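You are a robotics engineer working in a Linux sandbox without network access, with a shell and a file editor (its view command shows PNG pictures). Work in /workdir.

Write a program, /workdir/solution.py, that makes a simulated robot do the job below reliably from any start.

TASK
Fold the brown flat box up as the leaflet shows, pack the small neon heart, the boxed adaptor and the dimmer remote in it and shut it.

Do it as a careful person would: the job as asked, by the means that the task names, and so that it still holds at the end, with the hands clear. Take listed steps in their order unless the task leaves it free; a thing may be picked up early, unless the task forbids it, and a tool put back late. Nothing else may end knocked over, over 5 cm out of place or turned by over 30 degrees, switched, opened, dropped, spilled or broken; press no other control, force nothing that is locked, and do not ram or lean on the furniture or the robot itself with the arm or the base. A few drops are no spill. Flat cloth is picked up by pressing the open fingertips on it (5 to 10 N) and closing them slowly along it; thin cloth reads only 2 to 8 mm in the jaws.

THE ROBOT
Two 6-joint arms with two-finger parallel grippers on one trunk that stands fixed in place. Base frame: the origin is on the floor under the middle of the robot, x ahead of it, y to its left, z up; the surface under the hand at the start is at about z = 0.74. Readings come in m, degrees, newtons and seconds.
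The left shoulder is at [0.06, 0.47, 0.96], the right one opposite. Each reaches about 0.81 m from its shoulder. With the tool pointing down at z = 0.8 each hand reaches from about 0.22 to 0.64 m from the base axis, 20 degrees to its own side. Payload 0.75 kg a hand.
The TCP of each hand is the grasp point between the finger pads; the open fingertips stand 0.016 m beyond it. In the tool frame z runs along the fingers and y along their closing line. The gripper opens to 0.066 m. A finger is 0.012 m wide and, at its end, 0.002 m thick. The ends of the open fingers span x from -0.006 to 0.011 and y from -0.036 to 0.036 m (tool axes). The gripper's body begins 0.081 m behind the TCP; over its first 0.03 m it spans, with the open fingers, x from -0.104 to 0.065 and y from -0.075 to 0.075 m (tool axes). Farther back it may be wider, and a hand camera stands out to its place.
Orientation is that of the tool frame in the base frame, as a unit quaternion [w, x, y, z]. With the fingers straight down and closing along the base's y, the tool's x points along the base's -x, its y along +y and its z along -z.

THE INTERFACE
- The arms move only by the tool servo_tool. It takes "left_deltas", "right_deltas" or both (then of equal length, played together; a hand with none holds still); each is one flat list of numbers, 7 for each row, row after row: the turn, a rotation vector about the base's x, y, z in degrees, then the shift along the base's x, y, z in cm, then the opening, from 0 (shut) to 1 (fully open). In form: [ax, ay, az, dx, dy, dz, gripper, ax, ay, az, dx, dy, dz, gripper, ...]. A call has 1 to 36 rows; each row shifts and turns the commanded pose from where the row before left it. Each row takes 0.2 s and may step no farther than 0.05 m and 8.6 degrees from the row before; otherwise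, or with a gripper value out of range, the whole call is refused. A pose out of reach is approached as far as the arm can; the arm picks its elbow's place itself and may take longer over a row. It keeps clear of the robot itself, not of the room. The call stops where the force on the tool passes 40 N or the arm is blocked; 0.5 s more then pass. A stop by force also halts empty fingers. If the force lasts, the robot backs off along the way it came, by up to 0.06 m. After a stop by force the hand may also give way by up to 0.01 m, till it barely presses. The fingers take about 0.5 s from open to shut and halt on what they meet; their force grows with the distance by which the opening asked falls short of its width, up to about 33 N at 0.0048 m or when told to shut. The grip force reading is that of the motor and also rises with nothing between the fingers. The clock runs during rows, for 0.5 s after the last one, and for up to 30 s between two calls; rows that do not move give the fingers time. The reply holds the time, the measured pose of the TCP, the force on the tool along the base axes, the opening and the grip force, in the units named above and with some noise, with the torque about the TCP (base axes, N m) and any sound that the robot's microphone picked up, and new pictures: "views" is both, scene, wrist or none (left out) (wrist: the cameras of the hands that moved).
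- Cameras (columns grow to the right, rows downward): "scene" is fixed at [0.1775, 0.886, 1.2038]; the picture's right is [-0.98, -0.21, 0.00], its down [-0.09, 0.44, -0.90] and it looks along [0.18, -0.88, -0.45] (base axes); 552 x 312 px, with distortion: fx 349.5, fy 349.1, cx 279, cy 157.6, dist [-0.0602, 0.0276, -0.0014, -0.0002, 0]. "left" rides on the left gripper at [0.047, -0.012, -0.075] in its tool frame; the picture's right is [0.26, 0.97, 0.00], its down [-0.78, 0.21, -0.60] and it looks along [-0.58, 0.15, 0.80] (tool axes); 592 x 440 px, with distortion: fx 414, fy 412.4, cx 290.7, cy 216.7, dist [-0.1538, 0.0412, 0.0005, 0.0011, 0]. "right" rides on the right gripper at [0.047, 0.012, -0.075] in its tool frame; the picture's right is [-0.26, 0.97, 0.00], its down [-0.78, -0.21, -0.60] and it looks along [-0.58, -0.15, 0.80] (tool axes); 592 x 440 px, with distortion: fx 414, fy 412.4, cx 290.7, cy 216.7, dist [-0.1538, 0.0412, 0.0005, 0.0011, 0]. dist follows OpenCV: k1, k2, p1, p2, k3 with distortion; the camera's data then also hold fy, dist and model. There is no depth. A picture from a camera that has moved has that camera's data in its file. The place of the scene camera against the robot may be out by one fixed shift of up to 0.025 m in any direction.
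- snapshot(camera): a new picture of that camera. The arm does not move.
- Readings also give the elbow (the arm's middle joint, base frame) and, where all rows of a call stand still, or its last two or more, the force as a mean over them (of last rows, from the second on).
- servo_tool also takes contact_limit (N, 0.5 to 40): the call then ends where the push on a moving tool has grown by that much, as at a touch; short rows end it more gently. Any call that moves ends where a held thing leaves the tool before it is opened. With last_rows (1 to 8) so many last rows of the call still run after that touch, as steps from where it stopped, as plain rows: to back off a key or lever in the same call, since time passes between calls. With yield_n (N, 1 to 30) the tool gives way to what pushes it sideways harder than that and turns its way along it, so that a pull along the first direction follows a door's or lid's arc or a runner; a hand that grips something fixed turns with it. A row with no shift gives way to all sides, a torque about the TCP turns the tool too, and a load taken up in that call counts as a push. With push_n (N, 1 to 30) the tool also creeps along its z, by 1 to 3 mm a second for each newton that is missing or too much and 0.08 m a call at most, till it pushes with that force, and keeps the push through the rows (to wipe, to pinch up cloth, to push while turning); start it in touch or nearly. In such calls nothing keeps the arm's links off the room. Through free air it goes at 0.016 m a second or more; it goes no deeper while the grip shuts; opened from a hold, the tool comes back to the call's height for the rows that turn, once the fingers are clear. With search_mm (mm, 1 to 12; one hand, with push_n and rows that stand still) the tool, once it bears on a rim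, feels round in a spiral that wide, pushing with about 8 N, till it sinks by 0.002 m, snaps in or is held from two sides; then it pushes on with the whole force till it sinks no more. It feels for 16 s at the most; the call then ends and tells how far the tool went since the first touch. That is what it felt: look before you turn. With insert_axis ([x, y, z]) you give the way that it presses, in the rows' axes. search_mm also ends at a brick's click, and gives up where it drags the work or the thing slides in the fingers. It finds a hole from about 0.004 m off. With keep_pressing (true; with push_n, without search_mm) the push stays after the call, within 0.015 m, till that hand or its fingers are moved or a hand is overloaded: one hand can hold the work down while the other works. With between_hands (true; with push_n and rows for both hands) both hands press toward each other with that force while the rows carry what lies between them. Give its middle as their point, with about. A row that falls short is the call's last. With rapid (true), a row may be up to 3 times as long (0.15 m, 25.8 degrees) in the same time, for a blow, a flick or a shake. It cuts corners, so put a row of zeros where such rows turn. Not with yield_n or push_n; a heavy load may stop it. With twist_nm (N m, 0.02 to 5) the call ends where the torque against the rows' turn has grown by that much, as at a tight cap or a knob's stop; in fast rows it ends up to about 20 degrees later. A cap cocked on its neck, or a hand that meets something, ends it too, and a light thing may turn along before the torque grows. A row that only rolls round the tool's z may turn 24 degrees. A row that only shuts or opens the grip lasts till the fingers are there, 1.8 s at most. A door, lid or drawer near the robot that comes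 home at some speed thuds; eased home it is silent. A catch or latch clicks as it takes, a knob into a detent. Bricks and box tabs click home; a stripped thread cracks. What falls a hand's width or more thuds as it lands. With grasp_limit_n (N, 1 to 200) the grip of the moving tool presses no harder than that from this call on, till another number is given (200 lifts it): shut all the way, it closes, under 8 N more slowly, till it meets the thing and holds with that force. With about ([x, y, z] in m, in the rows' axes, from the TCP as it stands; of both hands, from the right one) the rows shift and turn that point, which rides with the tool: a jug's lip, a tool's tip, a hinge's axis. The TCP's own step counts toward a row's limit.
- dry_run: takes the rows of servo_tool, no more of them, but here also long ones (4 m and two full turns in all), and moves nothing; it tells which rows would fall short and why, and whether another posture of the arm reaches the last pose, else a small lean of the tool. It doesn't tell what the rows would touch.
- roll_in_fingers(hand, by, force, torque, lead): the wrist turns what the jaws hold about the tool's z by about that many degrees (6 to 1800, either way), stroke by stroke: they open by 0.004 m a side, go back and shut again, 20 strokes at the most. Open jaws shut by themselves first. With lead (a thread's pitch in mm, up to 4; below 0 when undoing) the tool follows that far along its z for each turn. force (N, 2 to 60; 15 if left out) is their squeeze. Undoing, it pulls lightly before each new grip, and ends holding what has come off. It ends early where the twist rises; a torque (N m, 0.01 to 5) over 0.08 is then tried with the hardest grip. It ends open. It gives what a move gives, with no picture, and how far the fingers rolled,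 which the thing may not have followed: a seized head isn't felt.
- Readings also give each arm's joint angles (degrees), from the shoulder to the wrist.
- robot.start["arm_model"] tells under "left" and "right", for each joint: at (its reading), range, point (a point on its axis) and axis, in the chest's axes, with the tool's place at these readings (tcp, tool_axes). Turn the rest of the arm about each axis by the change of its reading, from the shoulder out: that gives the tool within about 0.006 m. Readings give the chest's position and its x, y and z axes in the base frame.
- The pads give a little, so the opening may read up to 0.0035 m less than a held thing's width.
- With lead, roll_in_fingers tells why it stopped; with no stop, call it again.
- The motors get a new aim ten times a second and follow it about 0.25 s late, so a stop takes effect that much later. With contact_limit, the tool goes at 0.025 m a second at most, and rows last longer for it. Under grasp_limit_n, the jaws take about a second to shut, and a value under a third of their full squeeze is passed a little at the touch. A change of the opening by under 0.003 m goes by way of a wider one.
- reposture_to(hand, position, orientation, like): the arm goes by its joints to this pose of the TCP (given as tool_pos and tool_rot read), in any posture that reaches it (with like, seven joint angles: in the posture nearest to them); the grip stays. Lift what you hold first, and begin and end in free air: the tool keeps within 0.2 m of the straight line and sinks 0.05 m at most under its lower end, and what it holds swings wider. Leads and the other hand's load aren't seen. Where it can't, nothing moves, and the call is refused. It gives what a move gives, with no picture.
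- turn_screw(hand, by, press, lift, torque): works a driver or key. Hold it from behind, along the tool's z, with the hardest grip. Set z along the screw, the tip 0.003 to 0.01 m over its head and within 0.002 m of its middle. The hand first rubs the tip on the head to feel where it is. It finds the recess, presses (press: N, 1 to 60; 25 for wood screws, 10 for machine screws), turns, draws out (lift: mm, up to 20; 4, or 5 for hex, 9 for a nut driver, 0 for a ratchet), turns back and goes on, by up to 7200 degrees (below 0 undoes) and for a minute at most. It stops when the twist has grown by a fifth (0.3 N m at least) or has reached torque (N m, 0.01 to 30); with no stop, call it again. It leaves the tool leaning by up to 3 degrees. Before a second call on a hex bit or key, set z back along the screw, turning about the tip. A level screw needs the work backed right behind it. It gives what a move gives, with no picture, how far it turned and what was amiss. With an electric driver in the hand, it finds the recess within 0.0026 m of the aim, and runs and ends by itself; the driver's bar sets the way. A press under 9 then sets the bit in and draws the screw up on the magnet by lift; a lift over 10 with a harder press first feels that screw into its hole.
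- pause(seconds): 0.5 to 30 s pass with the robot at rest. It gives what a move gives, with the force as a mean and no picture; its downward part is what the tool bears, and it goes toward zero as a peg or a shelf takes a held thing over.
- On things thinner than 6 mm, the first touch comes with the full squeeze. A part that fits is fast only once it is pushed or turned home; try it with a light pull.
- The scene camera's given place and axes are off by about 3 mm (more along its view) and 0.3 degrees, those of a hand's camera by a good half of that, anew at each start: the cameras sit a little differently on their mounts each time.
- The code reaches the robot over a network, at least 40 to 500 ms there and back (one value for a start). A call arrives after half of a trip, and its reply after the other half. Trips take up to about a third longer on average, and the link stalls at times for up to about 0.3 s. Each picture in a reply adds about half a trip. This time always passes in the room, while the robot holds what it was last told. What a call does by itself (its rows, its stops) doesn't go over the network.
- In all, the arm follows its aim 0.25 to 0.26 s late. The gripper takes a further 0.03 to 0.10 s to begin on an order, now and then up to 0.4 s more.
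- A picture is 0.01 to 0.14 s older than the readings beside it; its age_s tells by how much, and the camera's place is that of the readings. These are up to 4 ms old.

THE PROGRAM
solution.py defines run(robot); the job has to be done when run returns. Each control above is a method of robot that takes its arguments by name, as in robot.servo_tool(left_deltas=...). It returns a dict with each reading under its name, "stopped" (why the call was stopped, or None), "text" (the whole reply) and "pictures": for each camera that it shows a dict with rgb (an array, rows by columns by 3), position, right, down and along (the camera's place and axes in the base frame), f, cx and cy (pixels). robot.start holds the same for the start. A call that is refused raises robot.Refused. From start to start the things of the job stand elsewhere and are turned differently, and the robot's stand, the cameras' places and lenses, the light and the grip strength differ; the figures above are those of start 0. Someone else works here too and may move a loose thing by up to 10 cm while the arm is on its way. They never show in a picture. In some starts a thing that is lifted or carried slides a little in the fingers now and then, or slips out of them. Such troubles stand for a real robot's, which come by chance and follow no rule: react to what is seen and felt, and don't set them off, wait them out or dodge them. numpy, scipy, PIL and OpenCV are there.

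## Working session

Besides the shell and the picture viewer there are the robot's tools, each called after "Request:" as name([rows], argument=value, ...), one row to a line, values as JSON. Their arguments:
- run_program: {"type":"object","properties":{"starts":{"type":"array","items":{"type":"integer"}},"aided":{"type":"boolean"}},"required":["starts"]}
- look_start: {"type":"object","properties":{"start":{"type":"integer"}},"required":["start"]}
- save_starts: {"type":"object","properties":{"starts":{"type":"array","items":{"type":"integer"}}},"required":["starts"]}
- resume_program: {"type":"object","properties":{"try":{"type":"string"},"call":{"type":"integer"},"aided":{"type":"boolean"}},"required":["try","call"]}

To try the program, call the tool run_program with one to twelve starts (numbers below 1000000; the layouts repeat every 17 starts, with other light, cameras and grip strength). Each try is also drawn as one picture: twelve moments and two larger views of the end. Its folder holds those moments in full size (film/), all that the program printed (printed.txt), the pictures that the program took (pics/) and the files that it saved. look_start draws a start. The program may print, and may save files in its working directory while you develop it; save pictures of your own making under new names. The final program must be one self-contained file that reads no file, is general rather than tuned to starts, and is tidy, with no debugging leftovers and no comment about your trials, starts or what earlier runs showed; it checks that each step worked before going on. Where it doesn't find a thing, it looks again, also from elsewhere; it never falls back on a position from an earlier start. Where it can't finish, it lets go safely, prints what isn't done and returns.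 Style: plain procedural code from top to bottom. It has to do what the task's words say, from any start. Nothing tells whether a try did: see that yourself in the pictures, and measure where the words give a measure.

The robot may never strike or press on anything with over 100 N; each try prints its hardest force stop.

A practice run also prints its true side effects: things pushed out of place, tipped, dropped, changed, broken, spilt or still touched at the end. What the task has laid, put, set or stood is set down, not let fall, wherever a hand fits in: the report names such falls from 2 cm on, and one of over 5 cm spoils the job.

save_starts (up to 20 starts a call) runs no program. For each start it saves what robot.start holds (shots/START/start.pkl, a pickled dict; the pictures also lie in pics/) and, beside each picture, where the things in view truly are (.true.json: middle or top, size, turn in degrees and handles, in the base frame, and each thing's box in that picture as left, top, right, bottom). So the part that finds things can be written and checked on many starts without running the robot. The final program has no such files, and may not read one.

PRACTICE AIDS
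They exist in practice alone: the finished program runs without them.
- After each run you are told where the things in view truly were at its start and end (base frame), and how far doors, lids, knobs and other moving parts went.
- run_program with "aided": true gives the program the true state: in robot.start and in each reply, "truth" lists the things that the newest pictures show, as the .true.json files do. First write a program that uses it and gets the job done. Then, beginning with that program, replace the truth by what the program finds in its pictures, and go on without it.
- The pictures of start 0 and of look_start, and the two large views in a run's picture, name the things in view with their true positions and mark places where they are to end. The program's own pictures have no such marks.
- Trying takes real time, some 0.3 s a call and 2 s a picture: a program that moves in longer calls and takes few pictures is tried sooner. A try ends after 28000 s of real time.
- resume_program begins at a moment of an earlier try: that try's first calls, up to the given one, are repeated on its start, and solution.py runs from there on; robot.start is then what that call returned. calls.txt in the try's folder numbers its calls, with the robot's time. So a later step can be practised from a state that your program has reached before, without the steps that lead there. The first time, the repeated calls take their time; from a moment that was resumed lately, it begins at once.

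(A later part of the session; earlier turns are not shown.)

```bash
cd /workdir; cat src/10_head.py src/20_model.py src/30_arms.py
```

```text
"""Fold a flat mailer box, pack three things in it and shut it."""
import re

import cv2
import numpy as np
from scipy.ndimage import map_coordinates
from scipy.spatial.transform import Rotation

MM = 0.001
HANDS = ('left', 'right')
UP = np.array([0., 0., 1.])
W = {}  # all that the program knows: readings, arm states and the estimate of the box


class Trouble(Exception):
    """A step that cannot be done."""


def unit(v):
    v = np.asarray(v, float)
    return v / np.linalg.norm(v)


def turn(axis, degrees):
    return spin(unit(axis) * np.radians(degrees))


def spin(vector):
    return cv2.Rodrigues(np.asarray(vector, float))[0]


def unspin(matrix):
    return Rotation.from_matrix(matrix).as_rotvec()


def sin(degrees):
    return np.sin(np.radians(degrees))


def cos(degrees):
    return np.cos(np.radians(degrees))


# ---------------------------------------------------------------- the box
# Box frame: origin on the table under the middle of the floor panel, v towards the lid, u across.
# Each panel: parent, a point on its crease, the crease's axis and the flat outline (mm).

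CARD = 3.0
HALF_U, HALF_V, WALL = 96.5, 81.7, 53.0


def mirrored(half):
    return half + [(-u, v) for u, v in reversed(half)]


def make_panels():
    panels = {
        'floor': (None, (0, 0), (1, 0), mirrored([(96.5, -81.7), (96.5, 81.7)])),
        'front': ('floor', (0, -81.7), (-1, 0), mirrored([(96.5, -134.7), (96.5, -81.7)])),
        'top': ('front', (0, -134.7), (-1, 0), mirrored([(93.3, -141.6), (93.6, -134.7)])),
        'inner': ('top', (0, -141.6), (-1, 0), mirrored([
            (35.5, -192.8), (36.5, -195.8), (69, -195.8), (70, -192.8), (91, -192.8), (93.3, -141.6)])),
        'back': ('floor', (0, 81.7), (1, 0), mirrored([(96.5, 81.7), (96.5, 134.7)])),
        'lid': ('back', (0, 134.7), (1, 0), mirrored([(92.2, 134.7), (92.2, 287.5)])),
        'flap': ('lid', (0, 287.5), (1, 0), mirrored([(87.5, 287.5), (75.6, 333)]))}
    ear = [(99, 78.3), (147.8, 78.3), (147.8, 118.5), (137.8, 138.4), (99, 138.4)]
    wing = [(92.2, 140), (97.9, 141.1), (113, 151.5), (126.3, 169.8), (137.1, 190.8), (137.1, 264), (92.2, 281.8)]
    side = [(96.5, -78.3), (149.7, -78.3), (149.7, 78.3), (96.5, 78.3)]
    for s, tag in ((1, '+'), (-1, '-')):
        panels['side' + tag] = ('floor', (96.5 * s, 0), (0, -s), [(u * s, v) for u, v in side][::s])
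        panels['front ear' + tag] = ('side' + tag, (0, -78.3), (-1, 0), [(u * s, -v) for u, v in ear][::-s])
        panels['back ear' + tag] = ('side' + tag, (0, 78.3), (1, 0), [(u * s, v) for u, v in ear][::s])
        panels['wing' + tag] = ('lid', (92.2 * s, 0), (0, -s), [(u * s, v) for u, v in wing][::s])
    return panels


PANELS = make_panels()
CREASES = list(PANELS)[1:]
SLOTS = [[(u, -77.6), (u, -72.8), (u + 37, -72.8), (u + 37, -77.6)] for u in (34.8, -71.8)]

# Layout of the estimate: box x, y, yaw, table height; for each hand its joints' zero errors
# and its camera's mounting error; the creases' angles; the play of the arm in one picture.
BOX = slice(0, 4)
ZEROS = {'left': slice(4, 10), 'right': slice(16, 22)}
MOUNT = {'left': slice(10, 16), 'right': slice(22, 28)}
ANGLE = {name: 28 + i for i, name in enumerate(CREASES)}
PLAY = slice(28 + len(CREASES), 34 + len(CREASES))
SIZE = PLAY.stop


def box_frame(x=None):
    x = W['x'] if x is None else x
    return np.array([x[0], x[1], x[3]]), spin([0, 0, x[2]])


def at(u, v, w):
    """The place in the room of a point given in mm in the box frame."""
    origin, axes = box_frame()
    return origin + axes @ np.array([u, v, w]) * MM


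def along(u, v, w):
    """The direction in the room of a direction in the box frame."""
    return box_frame()[1] @ unit([u, v, w])


def panel_frames(x):
    """For each panel the rigid motion (matrix, shift) from flat coordinates (m) to the room."""
    origin, axes = box_frame(x)
    frames = {'floor': (axes, origin)}
    for name in CREASES:
        parent, point, axis, _ = PANELS[name]
        pivot = np.array([*point, CARD / 2]) * MM
        fold = spin(np.array([*axis, 0]) * x[ANGLE[name]])
        matrix, shift = frames[parent]
        frames[name] = (matrix @ fold, shift + matrix @ (pivot - fold @ pivot))
    return frames


# ---------------------------------------------------------------- the arms

JOINTS = [0, 1, 3, 4, 5, 6]
OPENING = 0.066
TIP = np.array([0.005, 0., 0.0175])  # middle between the fingers' ends, in the tool frame
SAG = np.radians([0., -0.3, 1.0, 0., -0.45, 0.])  # how far the joints rest from their aim
STICK = np.radians([0.22, 0.8, 0.55, 0.1, 0.25, 0.35])  # how far they trail it through friction
STIFFNESS = np.degrees([1.5, 2.9, 2.3, 0.8, 2.2, 0.25])  # N m per radian


def read_pose(hand):
    reading = W['reading']
    w, x, y, z = reading[hand + '_tool_rot']
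    return np.array(reading[hand + '_tool_pos']), Rotation.from_quat([x, y, z, w]).as_matrix()


def set_up_arms(start):
    chest, axes = np.array(start['chest position']), np.array(start['chest axes'])
    for hand in HANDS:
        model = start['arm_model'][hand]
        joint_axes = np.array(model['axis'])[JOINTS] @ axes
        W[hand] = {
            'home': np.radians(model['at'])[JOINTS], 'range': np.radians(model['range'])[JOINTS],
            'points': chest + np.array(model['point'])[JOINTS] @ axes,
            'axes': joint_axes / np.linalg.norm(joint_axes, axis=1)[:, None],
            'tcp': chest + np.array(model['tcp']) @ axes,
            'tool': Rotation.from_matrix((np.array(model['tool_axes']) @ axes).T).as_matrix(),
            'aim': read_pose(hand), 'lead': np.zeros(6), 'grip': 1.0, 'press': np.zeros(3)}


def forward(hand, q):
    """The TCP's place, the tool's axes and the Jacobian at joint angles q."""
    arm = W[hand]
    matrix, shift, points, axes = np.eye(3), np.zeros(3), [], []
    for point, axis, angle in zip(arm['points'], arm['axes'], q - arm['home']):
        points.append(matrix @ point + shift)
        axes.append(matrix @ axis)
        step = spin(axes[-1] * angle)
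        matrix, shift = step @ matrix, step @ (shift - points[-1]) + points[-1]
    tcp = matrix @ arm['tcp'] + shift
    return tcp, matrix @ arm['tool'], np.vstack([np.cross(axes, tcp - np.array(points)).T, np.array(axes).T])


def inverse(hand, tcp, axes, q):
    """Joint angles near q that reach a pose, and by how much (m) they miss it."""
    weight = np.array([1, 1, 1, 0.1, 0.1, 0.1])
    low, high = W[hand]['range'].T
    for _ in range(40):
        place, tool, jacobian = forward(hand, q)
        miss = np.r_[tcp - place, unspin(axes @ tool.T)] * weight
        if np.linalg.norm(miss) < 3e-5:
            break
        jacobian = jacobian * weight[:, None]
        step = np.linalg.solve(jacobian.T @ jacobian + 1e-5 * np.eye(6), jacobian.T @ miss)
        q = np.clip(q + step * min(1, 0.3 / np.abs(step).max()), low + 0.02, high - 0.02)
    return q, np.linalg.norm(miss)


def motor_angles(hand):
    """The joint readings, refined with the finer reading of the tool's pose."""
    q = np.radians(W['reading'][hand + '_joint angles'])[JOINTS]
    place, tool, jacobian = forward(hand, q)
    tcp, axes = read_pose(hand)
    weight = np.array([1, 1, 1, 0.1, 0.1, 0.1])
    jacobian = jacobian * weight[:, None]
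    miss = np.r_[tcp - place, unspin(axes @ tool.T)] * weight
    return q + np.linalg.solve(jacobian.T @ jacobian + 3e-3 * np.eye(6), jacobian.T @ miss)


def tip_point(side):
    """A point on the line between the fingers' ends, so many mm from its middle, in the tool frame."""
    return TIP + [0, side * MM, 0]


def tip_pose(hand, side=0):
    """Where the fingers' ends truly are, and the tool's true axes."""
    tcp, axes, _ = forward(hand, motor_angles(hand) + W['x'][ZEROS[hand]])
    return tcp + axes @ tip_point(side), axes


def width(hand):
    return W['reading'][hand + '_gripper_width']


def tool_axes(pointing, closing):
    """Tool axes with the fingers along 'pointing' and their closing line near 'closing'."""
    z = unit(pointing)
    x = unit(np.cross(closing, z))
    return np.column_stack([x, np.cross(z, x), z])


def stop(place, axes, gap=None, speed=150, press=None, side=0, swing=False):
    """One waypoint: the tips' place, the tool's axes, the opening (mm), the speed to it (mm/s), the force (N)
    with which the tips press there, which point between the tips is meant, and whether the arm may swing there
    by its joints instead of going straight."""
    return {'place': np.array(place), 'axes': axes, 'gap': gap, 'speed': speed, 'tip': tip_point(side),
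            'press': np.zeros(3) if press is None else np.array(press), 'swing': swing}


def posture(hand, point):
    """Joint angles that reach a waypoint with the forearm upright, or None."""
    tcp = point['place'] - point['axes'] @ point['tip']
    x, y, _ = tcp - 0.15 * point['axes'][:, 2] - W[hand]['points'][0]
    waist = np.degrees(np.arctan2(y, x)) * (-1 if hand == 'left' else 1)
    for roll in (0, 110, -110):
        q, miss = inverse(hand, tcp, point['axes'], np.radians([waist, 25, 95, 0, 60, roll]))
        if miss < 0.001:
            return q
    return None


def straight(hand, q, point, least):
    """The joint angles along a straight way to a waypoint."""
    tcp, axes, _ = forward(hand, q)
    place = tcp + axes @ point['tip']
    shift, twist = point['place'] - place, unspin(point['axes'] @ axes.T)
    pace = point['speed'] * MM * 0.2
    count = int(np.ceil(max(np.linalg.norm(shift) / pace, np.linalg.norm(twist) / min(0.11, pace * 12), least) - 0.02))
    path = []
    for t in np.arange(1, count + 1) / count:
        tool = spin(twist * t) @ axes
        q, miss = inverse(hand, place + shift * t - tool @ point['tip'], tool, q)
        if miss > 0.004:
            raise Trouble(f'the {hand} hand cannot reach {point["place"].round(3)}')
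        path.append(q)
    return path


def swinging(hand, q, point, least):
    """The joint angles along a swing of the joints to a waypoint."""
    goal = posture(hand, point)
    if goal is None:
        raise Trouble(f'the {hand} hand cannot reach {point["place"].round(3)}')
    rates = [forward(hand, q + (goal - q) * t)[2] @ (goal - q) for t in (0, 0.5, 1)]
    count = int(np.ceil(max(least, *(max(np.linalg.norm(r[:3]) / 0.04, np.linalg.norm(r[3:]) / 0.135) for r in rates))))
    return [q + (goal - q) * t for t in np.arange(1, count + 1) / count]


def plan(hand, stops):
    """Cut a path into rows: the motors' angles, the opening and the force for each."""
    arm = W[hand]
    zeros = W['x'][ZEROS[hand]]
    q, grip, press, rows = arm.get('goal', motor_angles(hand)) + zeros, arm['grip'], arm['press'], []
    for point in stops:
        new_grip = grip if point['gap'] is None else min(1.0, point['gap'] * MM / OPENING)
        least = max(abs(new_grip - grip) / 0.5, np.linalg.norm(point['press'] - press) / 6, 0.5)
        path = (swinging if point['swing'] else straight)(hand, q, point, least)
        for t, q in zip(np.arange(1, len(path) + 1) / len(path), path):
            rows.append((q - zeros, grip + (new_grip - grip) * t, press + (point['press'] - press) * t, point['tip']))
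        grip, press = new_grip, point['press']
    return rows


def deltas(hand, rows):
    """Turn planned rows into servo_tool's rows, leading each joint by its sag and friction."""
    arm = W[hand]
    before, out = arm.get('goal', motor_angles(hand)), []
    for q, grip, press, tip in rows:
        arm['lead'] = np.clip(arm['lead'] + 6 * (q - before), -STICK, STICK)
        _, axes, jacobian = forward(hand, q)
        torques = jacobian.T @ np.r_[press, np.cross(axes @ tip, press)]
        tcp, axes, _ = forward(hand, q + arm['lead'] - SAG + torques / STIFFNESS)
        shift, swing = tcp - arm['aim'][0], unspin(axes @ arm['aim'][1].T)
        part = min(1, 0.049 / max(np.linalg.norm(shift), 1e-9), np.radians(8.5) / max(np.linalg.norm(swing), 1e-9))
        arm['aim'] = (arm['aim'][0] + shift * part, spin(swing * part) @ arm['aim'][1])
        out += [*np.degrees(swing * part), *(shift * part * 100), grip]
        before = q
        arm.update(goal=q, grip=grip, press=press)
    return [float(value) for value in out]


def move(left=(), right=(), free=(), **options):
    """Play a path with one hand or both. The hands named in 'free' end in free air,
    so what they miss their goal by is taken as an error of the aim."""
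    paths = {hand: plan(hand, stops) for hand, stops in zip(HANDS, (left, right)) if len(stops)}
    count = max(len(rows) for rows in paths.values())
    first = 0
    while first < count:
        span = range(first, min(count, first + 36))
        rows = {hand + '_deltas': deltas(hand, [path[min(i, len(path) - 1)] for i in span])
                for hand, path in paths.items()}
        reading = W['reading'] = W['robot'].servo_tool(**rows, **options)
        debug_call(paths)
        first = span.stop
        if reading['stopped'] or 'out of reach' in reading['text']:
            for hand in paths:
                W[hand].update(aim=read_pose(hand), goal=motor_angles(hand), lead=SAG.copy(), press=np.zeros(3))
            row = re.search(r'stopped in row (\d+).*held thing left', reading['text'])
            if not row:
                return False
            first = span.start + max(1, int(row[1]) - 1)
    for hand in free:
        learn_aim(hand)
    return True


def learn_aim(hand):
    arm = W[hand]
    q = motor_angles(hand)
    tcp, axes, _ = forward(hand, q + arm['lead'] - SAG)
    arm.update(aim=(tcp, axes), goal=q)


def go(hand, *stops, free=True, **options):
    return move(**{hand: stops}, free=[hand] if free else [], **options)


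def settle(hand, point, within=1.5):
    """Go to a waypoint in free air and correct till the tips are within so many mm of it, sideways."""
    for _ in range(4):
        go(hand, point)
        place, axes = tip_pose(hand)
        if np.linalg.norm((place + axes @ (point['tip'] - TIP) - point['place'])[:2]) < within * MM:
            break


def stay(hand):
    """Let the next path begin where the hand has got to."""
    W[hand]['goal'] = motor_angles(hand)


def touched(hand, side, way, point, spread):
    """Correct the estimate: a fingertip touches a plane of the box frame, given by its normal and a point."""
    q = motor_angles(hand)
    tcp, axes, jacobian = forward(hand, q + W['x'][ZEROS[hand]])
    lever = axes @ tip_point(side)
    slope = np.zeros(SIZE)
    slope[ZEROS[hand]] = np.r_[way, np.cross(lever, way)] @ jacobian
    slope[BOX] = -way[0], -way[1], -np.cross(tcp + lever - box_frame()[0], way)[2], -way[2]
    gain = W['P'] @ slope / (slope @ W['P'] @ slope + (spread * MM) ** 2)
    W['x'] = W['x'] + gain * (way @ (point - tcp - lever))
    W['P'] = W['P'] - np.outer(gain, slope @ W['P'])
```

```bash
cd /workdir; cat src/40_see.py; cat dev/debug.py; cat dev/build.py; cat dev/fake.py
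```

```text
# ---------------------------------------------------------------- seeing the box

CAMERA_PLACE = np.array([0.047, -0.0125, -0.0754])
CAMERA_AXES = Rotation.from_matrix([[0.255, -0.776, -0.577], [0.967, 0.205, 0.151], [0., -0.596, 0.803]]).as_matrix()


def set_up_estimate():
    W['x'] = np.zeros(SIZE)
    W['x'][3] = 0.74
    spread = np.full(SIZE, 1e-4)
    spread[BOX] = 0.03, 0.03, 0.1, 0.001
    for hand in HANDS:
        spread[ZEROS[hand]] = np.radians([0.6, 0.5, 0.6, 1.0, 2.5, 2.5])
        spread[MOUNT[hand]] = [0.001] * 3 + [0.003] * 3
    W['P'] = np.diag(spread ** 2)


def doubt(index, spread):
    """Widen the estimate's spread of some values, as after a thing was touched."""
    index = np.arange(SIZE)[index]
    W['P'][index, index] += np.square(spread)


def take_picture(hand):
    """A hand camera's picture together with the arm's state."""
    picture = dict(W['robot'].snapshot(camera=hand)['pictures'][hand])
    picture.update(hand=hand, q=motor_angles(hand), width=width(hand))
    debug_picture(picture)
    return picture


def camera_pose(picture, x):
    """The camera's place and axes, and their derivative (shift, turn) by the estimate."""
    hand = picture['hand']
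    flip = np.diag([1, 1 if hand == 'left' else -1, 1])
    tcp, axes, jacobian = forward(hand, picture['q'] + x[ZEROS[hand]] + x[PLAY])
    mount = x[MOUNT[hand]]
    place = tcp + axes @ (flip @ CAMERA_PLACE + mount[:3])
    view = axes @ spin(mount[3:]) @ flip @ CAMERA_AXES @ np.diag([flip[1, 1], 1, 1])
    slope = np.zeros((6, SIZE))
    jacobian[:3] += np.cross(jacobian[3:].T, place - tcp).T
    slope[:, ZEROS[hand]] = slope[:, PLAY] = jacobian
    slope[:, MOUNT[hand]] = np.kron(np.eye(2), axes)
    return place, view, slope


def project(picture, place, view, points):
    """Pixels of points, and whether they lie in the picture."""
    local = (points - place) @ view
    depth = np.maximum(local[..., 2], 1e-3)
    a, b = local[..., 0] / depth, local[..., 1] / depth
    k1, k2, p1, p2 = picture['dist'][:4]
    r2 = a * a + b * b
    bend = 1 + k1 * r2 + k2 * r2 * r2
    column = picture['f'] * (a * bend + 2 * p1 * a * b + p2 * (r2 + 2 * a * a)) + picture['cx']
    row = picture['fy'] * (b * bend + p1 * (r2 + 2 * b * b) + 2 * p2 * a * b) + picture['cy']
    rows, columns = picture['rgb'].shape[:2]
    seen = (local[..., 2] > 0.02) & (r2 < 1.5) & (column > 2) & (column < columns - 3) & (row > 2) & (row < rows - 3)
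    return np.stack([column, row], -1), seen


def flat_edges():
    """Points along the flat blank's outline, with the outline's direction at them (m)."""
    outlines = [np.array(panel[3], float) for panel in PANELS.values()]
    points, ways = [], []
    for outline in outlines + [np.array(slot) for slot in SLOTS]:
        for a, b in zip(outline, np.roll(outline, -1, 0)):
            count = max(1, int(np.linalg.norm(b - a) / 4))
            way = unit(b - a)
            for t in (np.arange(count) + 0.5) / count:
                point = a + (b - a) * t
                beside = point + 4 * np.array([way[1], -way[0]])
                covered = any(cv2.pointPolygonTest(o.astype('f4'), beside, False) >= 0 for o in outlines)
                if not covered or not any(outline is o for o in outlines):
                    points.append([*point, CARD])
                    ways.append([*way, 0])
    return np.array(points) * MM, np.array(ways)


FLAT_POINTS, FLAT_WAYS = flat_edges()


def brownness(rgb):
    rgb = cv2.GaussianBlur(rgb.astype('f4'), (0, 0), 0.7)
    return 0.3 * rgb[..., 0] + 0.7 * rgb[..., 1] - rgb[..., 2]


def robot_mask(rgb):
    """Pixels on or next to the black parts of the robot."""
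    dark = (cv2.GaussianBlur(rgb.max(2), (0, 0), 1) < 60).astype('u1')
    return cv2.dilate(cv2.morphologyEx(dark, cv2.MORPH_OPEN, np.ones((7, 7))), np.ones((9, 9))).astype('f4')


def sample(image, pixels, outside):
    return map_coordinates(image, [pixels[..., 1], pixels[..., 0]], order=1, cval=outside)


def fit_flat(picture):
    """Correct the estimate by the flat blank's outline in one picture."""
    W['x'][PLAY] = 0
    W['P'][PLAY] = W['P'][:, PLAY] = 0
    doubt(PLAY, np.radians(0.07))
    brown, mask = brownness(picture['rgb']), robot_mask(picture['rgb'])
    prior, firmness = W['x'], np.linalg.inv(W['P'])
    x = prior.copy()
    for reach in (40, 40, 30, 20, 12, 8, 5, 3, 3):
        place, view, slope = camera_pose(picture, x)
        origin, axes = box_frame(x)
        points = origin + FLAT_POINTS @ axes.T
        pixels, seen = project(picture, place, view, points)
        gradient = np.stack([project(picture, place, view, points + e * 1e-5)[0] - pixels for e in np.eye(3)], -1) / 1e-5
        way = np.einsum('nij,nj->ni', gradient, FLAT_WAYS @ axes.T)
        normal = np.c_[-way[:, 1], way[:, 0]] / (np.linalg.norm(way, axis=1)[:, None] + 1e-9)
        steps = np.arange(-reach - 1.5, reach + 1.6, 0.5)
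        line = pixels[:, None] + normal[:, None] * steps[:, None]
        profile = sample(brown, line, np.nan)
        drop = np.nan_to_num(profile[:, :-6] - profile[:, 6:]) * (sample(mask, line[:, 3:-3], 1) < 0.01)
        steps = steps[3:-3]
        best = np.argmax((drop * np.exp(-(steps / (1.5 * reach)) ** 2))[:, 1:-1], 1) + 1
        a, b, c = (drop[np.arange(len(best)), best + k] for k in (-1, 0, 1))
        offset = steps[best] + 0.5 * np.clip(0.5 * (a - c) / (a - 2 * b + c - 1e-9), -1, 1)
        seen &= sample(mask, pixels, 1) < 0.01
        good = seen & (b > 10)
        pull = np.einsum('ni,nij->nj', normal, gradient)[good]
        rows = -np.c_[pull, np.cross(points[good] - place, pull)] @ slope
        rows[:, [0, 1, 3]] = pull
        rows[:, 2] = np.cross(points[good] - origin, pull)[:, 2]
        offset, step, noise = offset[good], np.zeros(SIZE), max(0.6, reach / 6)
        for k in range(6):
            weight = 1 / (1 + ((offset - rows @ step) / (noise * (1 + 8 / (1 + k * k)))) ** 2) / (3 * noise) ** 2
            total = firmness + rows.T @ (rows * weight[:, None])
            step = np.linalg.solve(total, rows.T @ (weight * offset) + firmness @ (prior - x))
        x = x + step
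    share = np.sum(np.abs(offset - rows @ step) < 1.2) / max(seen.sum(), 1)
    debug_fit(picture, seen.sum(), share, x)
    if share < 0.6 or seen.sum() < 40:
        return False
    W['x'], W['P'] = x, np.linalg.inv(total)
    return True


import pickle, base64, zlib, time
np.set_printoptions(precision=3, suppress=True, linewidth=200)
DBG = {'calls': 0, 'pics': [], 'truth': {}, 'quiet': False}
SHORT = {'left side': 'side-', 'right side': 'side+', 'front wall': 'front', 'back wall': 'back', 'wall top': 'top', 'inner wall': 'inner',
         'left front ear': 'front ear-', 'right front ear': 'front ear+', 'left back ear': 'back ear-', 'right back ear': 'back ear+',
         'lid': 'lid', 'lid flap': 'flap', 'left lid wing': 'wing-', 'right lid wing': 'wing+'}


def wrap(robot):
    def proxy(name):
        def call(**k):
            if name != 'dry_run':
                DBG['calls'] += 1
            r = getattr(robot, name)(**k)
            if 'truth' in r:
                DBG['truth_now'] = things(r)
                DBG['truth'].update(things(r))
            return r
        return staticmethod(call)
    if 'truth' in robot.start:
        DBG['truth'].update(things(robot.start))
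    return type('R', (), dict({n: proxy(n) for n in ('servo_tool', 'snapshot', 'pause', 'dry_run', 'reposture_to')}, start=robot.start, Refused=robot.Refused))


def things(r):
    t = r['truth']
    t = t['things'] if isinstance(t, dict) else t
    return {SHORT.get(a['name'].replace('brown flat box ', ''), a['name']): a for a in t}


def in_box(p):
    o, A = box_frame()
    return A.T @ (p - o) * 1000


def debug_call(paths):
    r = W['reading']
    if DBG['quiet'] and not r['stopped'] and 'click' not in r['text'] and 'thud' not in r['text'] and 'out of reach' not in r['text']:
        return
    s = '#%d t%.0f' % (DBG['calls'], r['clock'])
    for h in paths:
        p, A = tip_pose(h)
        g, B, _ = forward(h, W[h]['goal'] + W['x'][ZEROS[h]])
        R = box_frame()[1].T
        s += ' %s %s e%s F%s w%.1f' % (h[0], in_box(p).round(1), (R @ (p - g - B @ TIP) * 1000).round(1), (R @ r[h + '_force']).round(0), width(h) * 1000)
    extra = [l for l in r['text'].split('\n') if not l.startswith(('left_', 'right_', 'clock', 'chest', 'left joints', 'right joints'))]
    import re
    print(s, re.sub(r'stops so far: \d+, the hardest at \d+ N', '', ' '.join(extra)))


def debug_picture(picture):
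    n = len(DBG['pics'])
    DBG['pics'].append(n)
    with open('pic_%03d.pkl' % DBG['calls'], 'wb') as f:
        pickle.dump(dict(picture=picture, W={k: v for k, v in W.items() if k != 'robot'}, truth=DBG.get('truth_now')), f)


def tell(tag='', cam='scene'):
    W['robot'].snapshot(camera=cam); show(tag)


def show(tag):
    t = DBG.get('truth_now', {})
    b = t.get('brown flat box')
    print('T%d' % DBG['calls'], tag, b and (*b['centre'], b['yaw'], b['tilt']), ' '.join('%s=%.0f' % (k.replace('ont ear', 'e').replace('ack ear', 'e'), v['now']) for k, v in sorted(t.items()) if abs(v.get('now', 0)) > 2))


def true_box():
    t = DBG['truth_now']
    if 'brown flat box' in t:
        b = t['brown flat box']
        return np.array([b['centre'][0], b['centre'][1], np.radians(b['yaw'])])


def checkpoint(tag):
    print('CHECKPOINT', tag, DBG['calls'])
    with open('ck_%s.pkl' % tag, 'wb') as f:
        pickle.dump(({k: v for k, v in W.items() if k != 'robot'}, DBG['calls']), f)


def restore(robot):
    state, DBG['calls'] = pickle.loads(zlib.decompress(base64.b64decode(RESUME)))
    W.update(state)
    for h in HANDS: W[h].setdefault('press', np.zeros(3))
    W['robot'] = wrap(robot)


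def debug_fit(picture, n, share, x):
    if not DBG['quiet'] or share < 0.8:
        print('fit', picture['hand'], n, round(share, 2), x[BOX], np.degrees(x[ZEROS[picture['hand']]]))

"""build.py main.py [checkpoint.pkl | pic_NNN.pkl]: dev build of solution.py"""
import sys, glob, base64, zlib, pickle
t = ''.join(open(f).read() for f in sorted(glob.glob('src/[1-8]*.py'))) + open('dev/debug.py').read()
if len(sys.argv) > 2:
    c = pickle.load(open(sys.argv[2], 'rb'))
    s, n = (c['W'], int(sys.argv[2][-7:-4])) if isinstance(c, dict) else c
    s['reading'] = {k: v for k, v in s['reading'].items() if k != 'pictures'}
    t += 'RESUME = %r\n' % base64.b64encode(zlib.compress(pickle.dumps((s, n)))).decode(); print('resume at call', n)
else: t += 'RESUME = None\n'
open('dev/lib.py', 'w').write(t)
t += open('dev/steps.py').read() + open(sys.argv[1]).read()
open('solution.py', 'w').write(t); compile(t, 's', 'exec')
"""Runs solution.py against an ideal arm, to catch planning errors."""
import sys, pickle, os, numpy as np, traceback
G = {}; exec(compile(open('/workdir/solution.py').read(), 'solution.py', 'exec'), G)
os.makedirs('/workdir/tmp/fake', exist_ok=True); os.chdir('/workdir/tmp/fake')
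W = G['W']; S = {'t': 0, 'calls': 0}
start = pickle.load(open('/workdir/shots/%s/start.pkl' % (sys.argv[1] if len(sys.argv) > 1 else 4), 'rb'))
def reading():
    r = dict(W['reading'], stopped=None, text='', clock=S['t'], pictures=start['pictures']); r.pop('truth', None)
    for h in G['HANDS']:
        if 'goal' not in W[h]: continue
        q = W[h]['goal']; p, A, _ = G['forward'](h, q); x, y, z, w = G['Rotation'].from_matrix(A).as_quat()
        r.update({h + '_tool_pos': p, h + '_tool_rot': [w, x, y, z], h + '_joint angles': np.insert(np.degrees(q), 2, 0),
                  h + '_gripper_width': max(0.002, W[h]['grip'] * 0.066), h + '_finger_force': 5.0, h + '_force': np.zeros(3)})
    return r
class R:
    Refused = Exception
    start = start
    def servo_tool(**k):
        S['t'] += 0.7 + 0.2 * len(k.get('left_deltas') or k['right_deltas']) / 7; S['calls'] += 1
        return reading()
    def snapshot(**k): return reading()
    def pause(seconds): S['t'] += seconds; return reading()
G['t2'] = G['tell'] = lambda *a, **k: None; G['true_box'] = lambda: None; G['debug_call'] = lambda p: None
G['DBG']['truth_now'] = G['DBG']['truth'] = __import__('collections').defaultdict(lambda: {'now': 90})
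G['show'] = lambda tag: None
def fl(tag='', hand=None):
    n = tag.split(' rest')[0]
    if n == 'back': W['x'][G['ANGLE'][n]] = 0.9; W['x'][G['ANGLE']['lid']] = 0.05
    elif n == 'left only': W['x'][G['ANGLE']['lid']] = 0.85
    elif n == 'flap': W['x'][G['ANGLE'][n]] = 1.05
    elif n in G['ANGLE']: W['x'][G['ANGLE'][n]] = min(W['x'][G['ANGLE'][n]] + 0.58, 1.75)
G['look'] = fl; G['angle0'] = G['angle']; G['angle'] = lambda n: 90 if n == 'inner' else G['angle0'](n)
try: G['run'](R)
except Exception: print(traceback.format_exc()[-900:])
print('fake', S)
```

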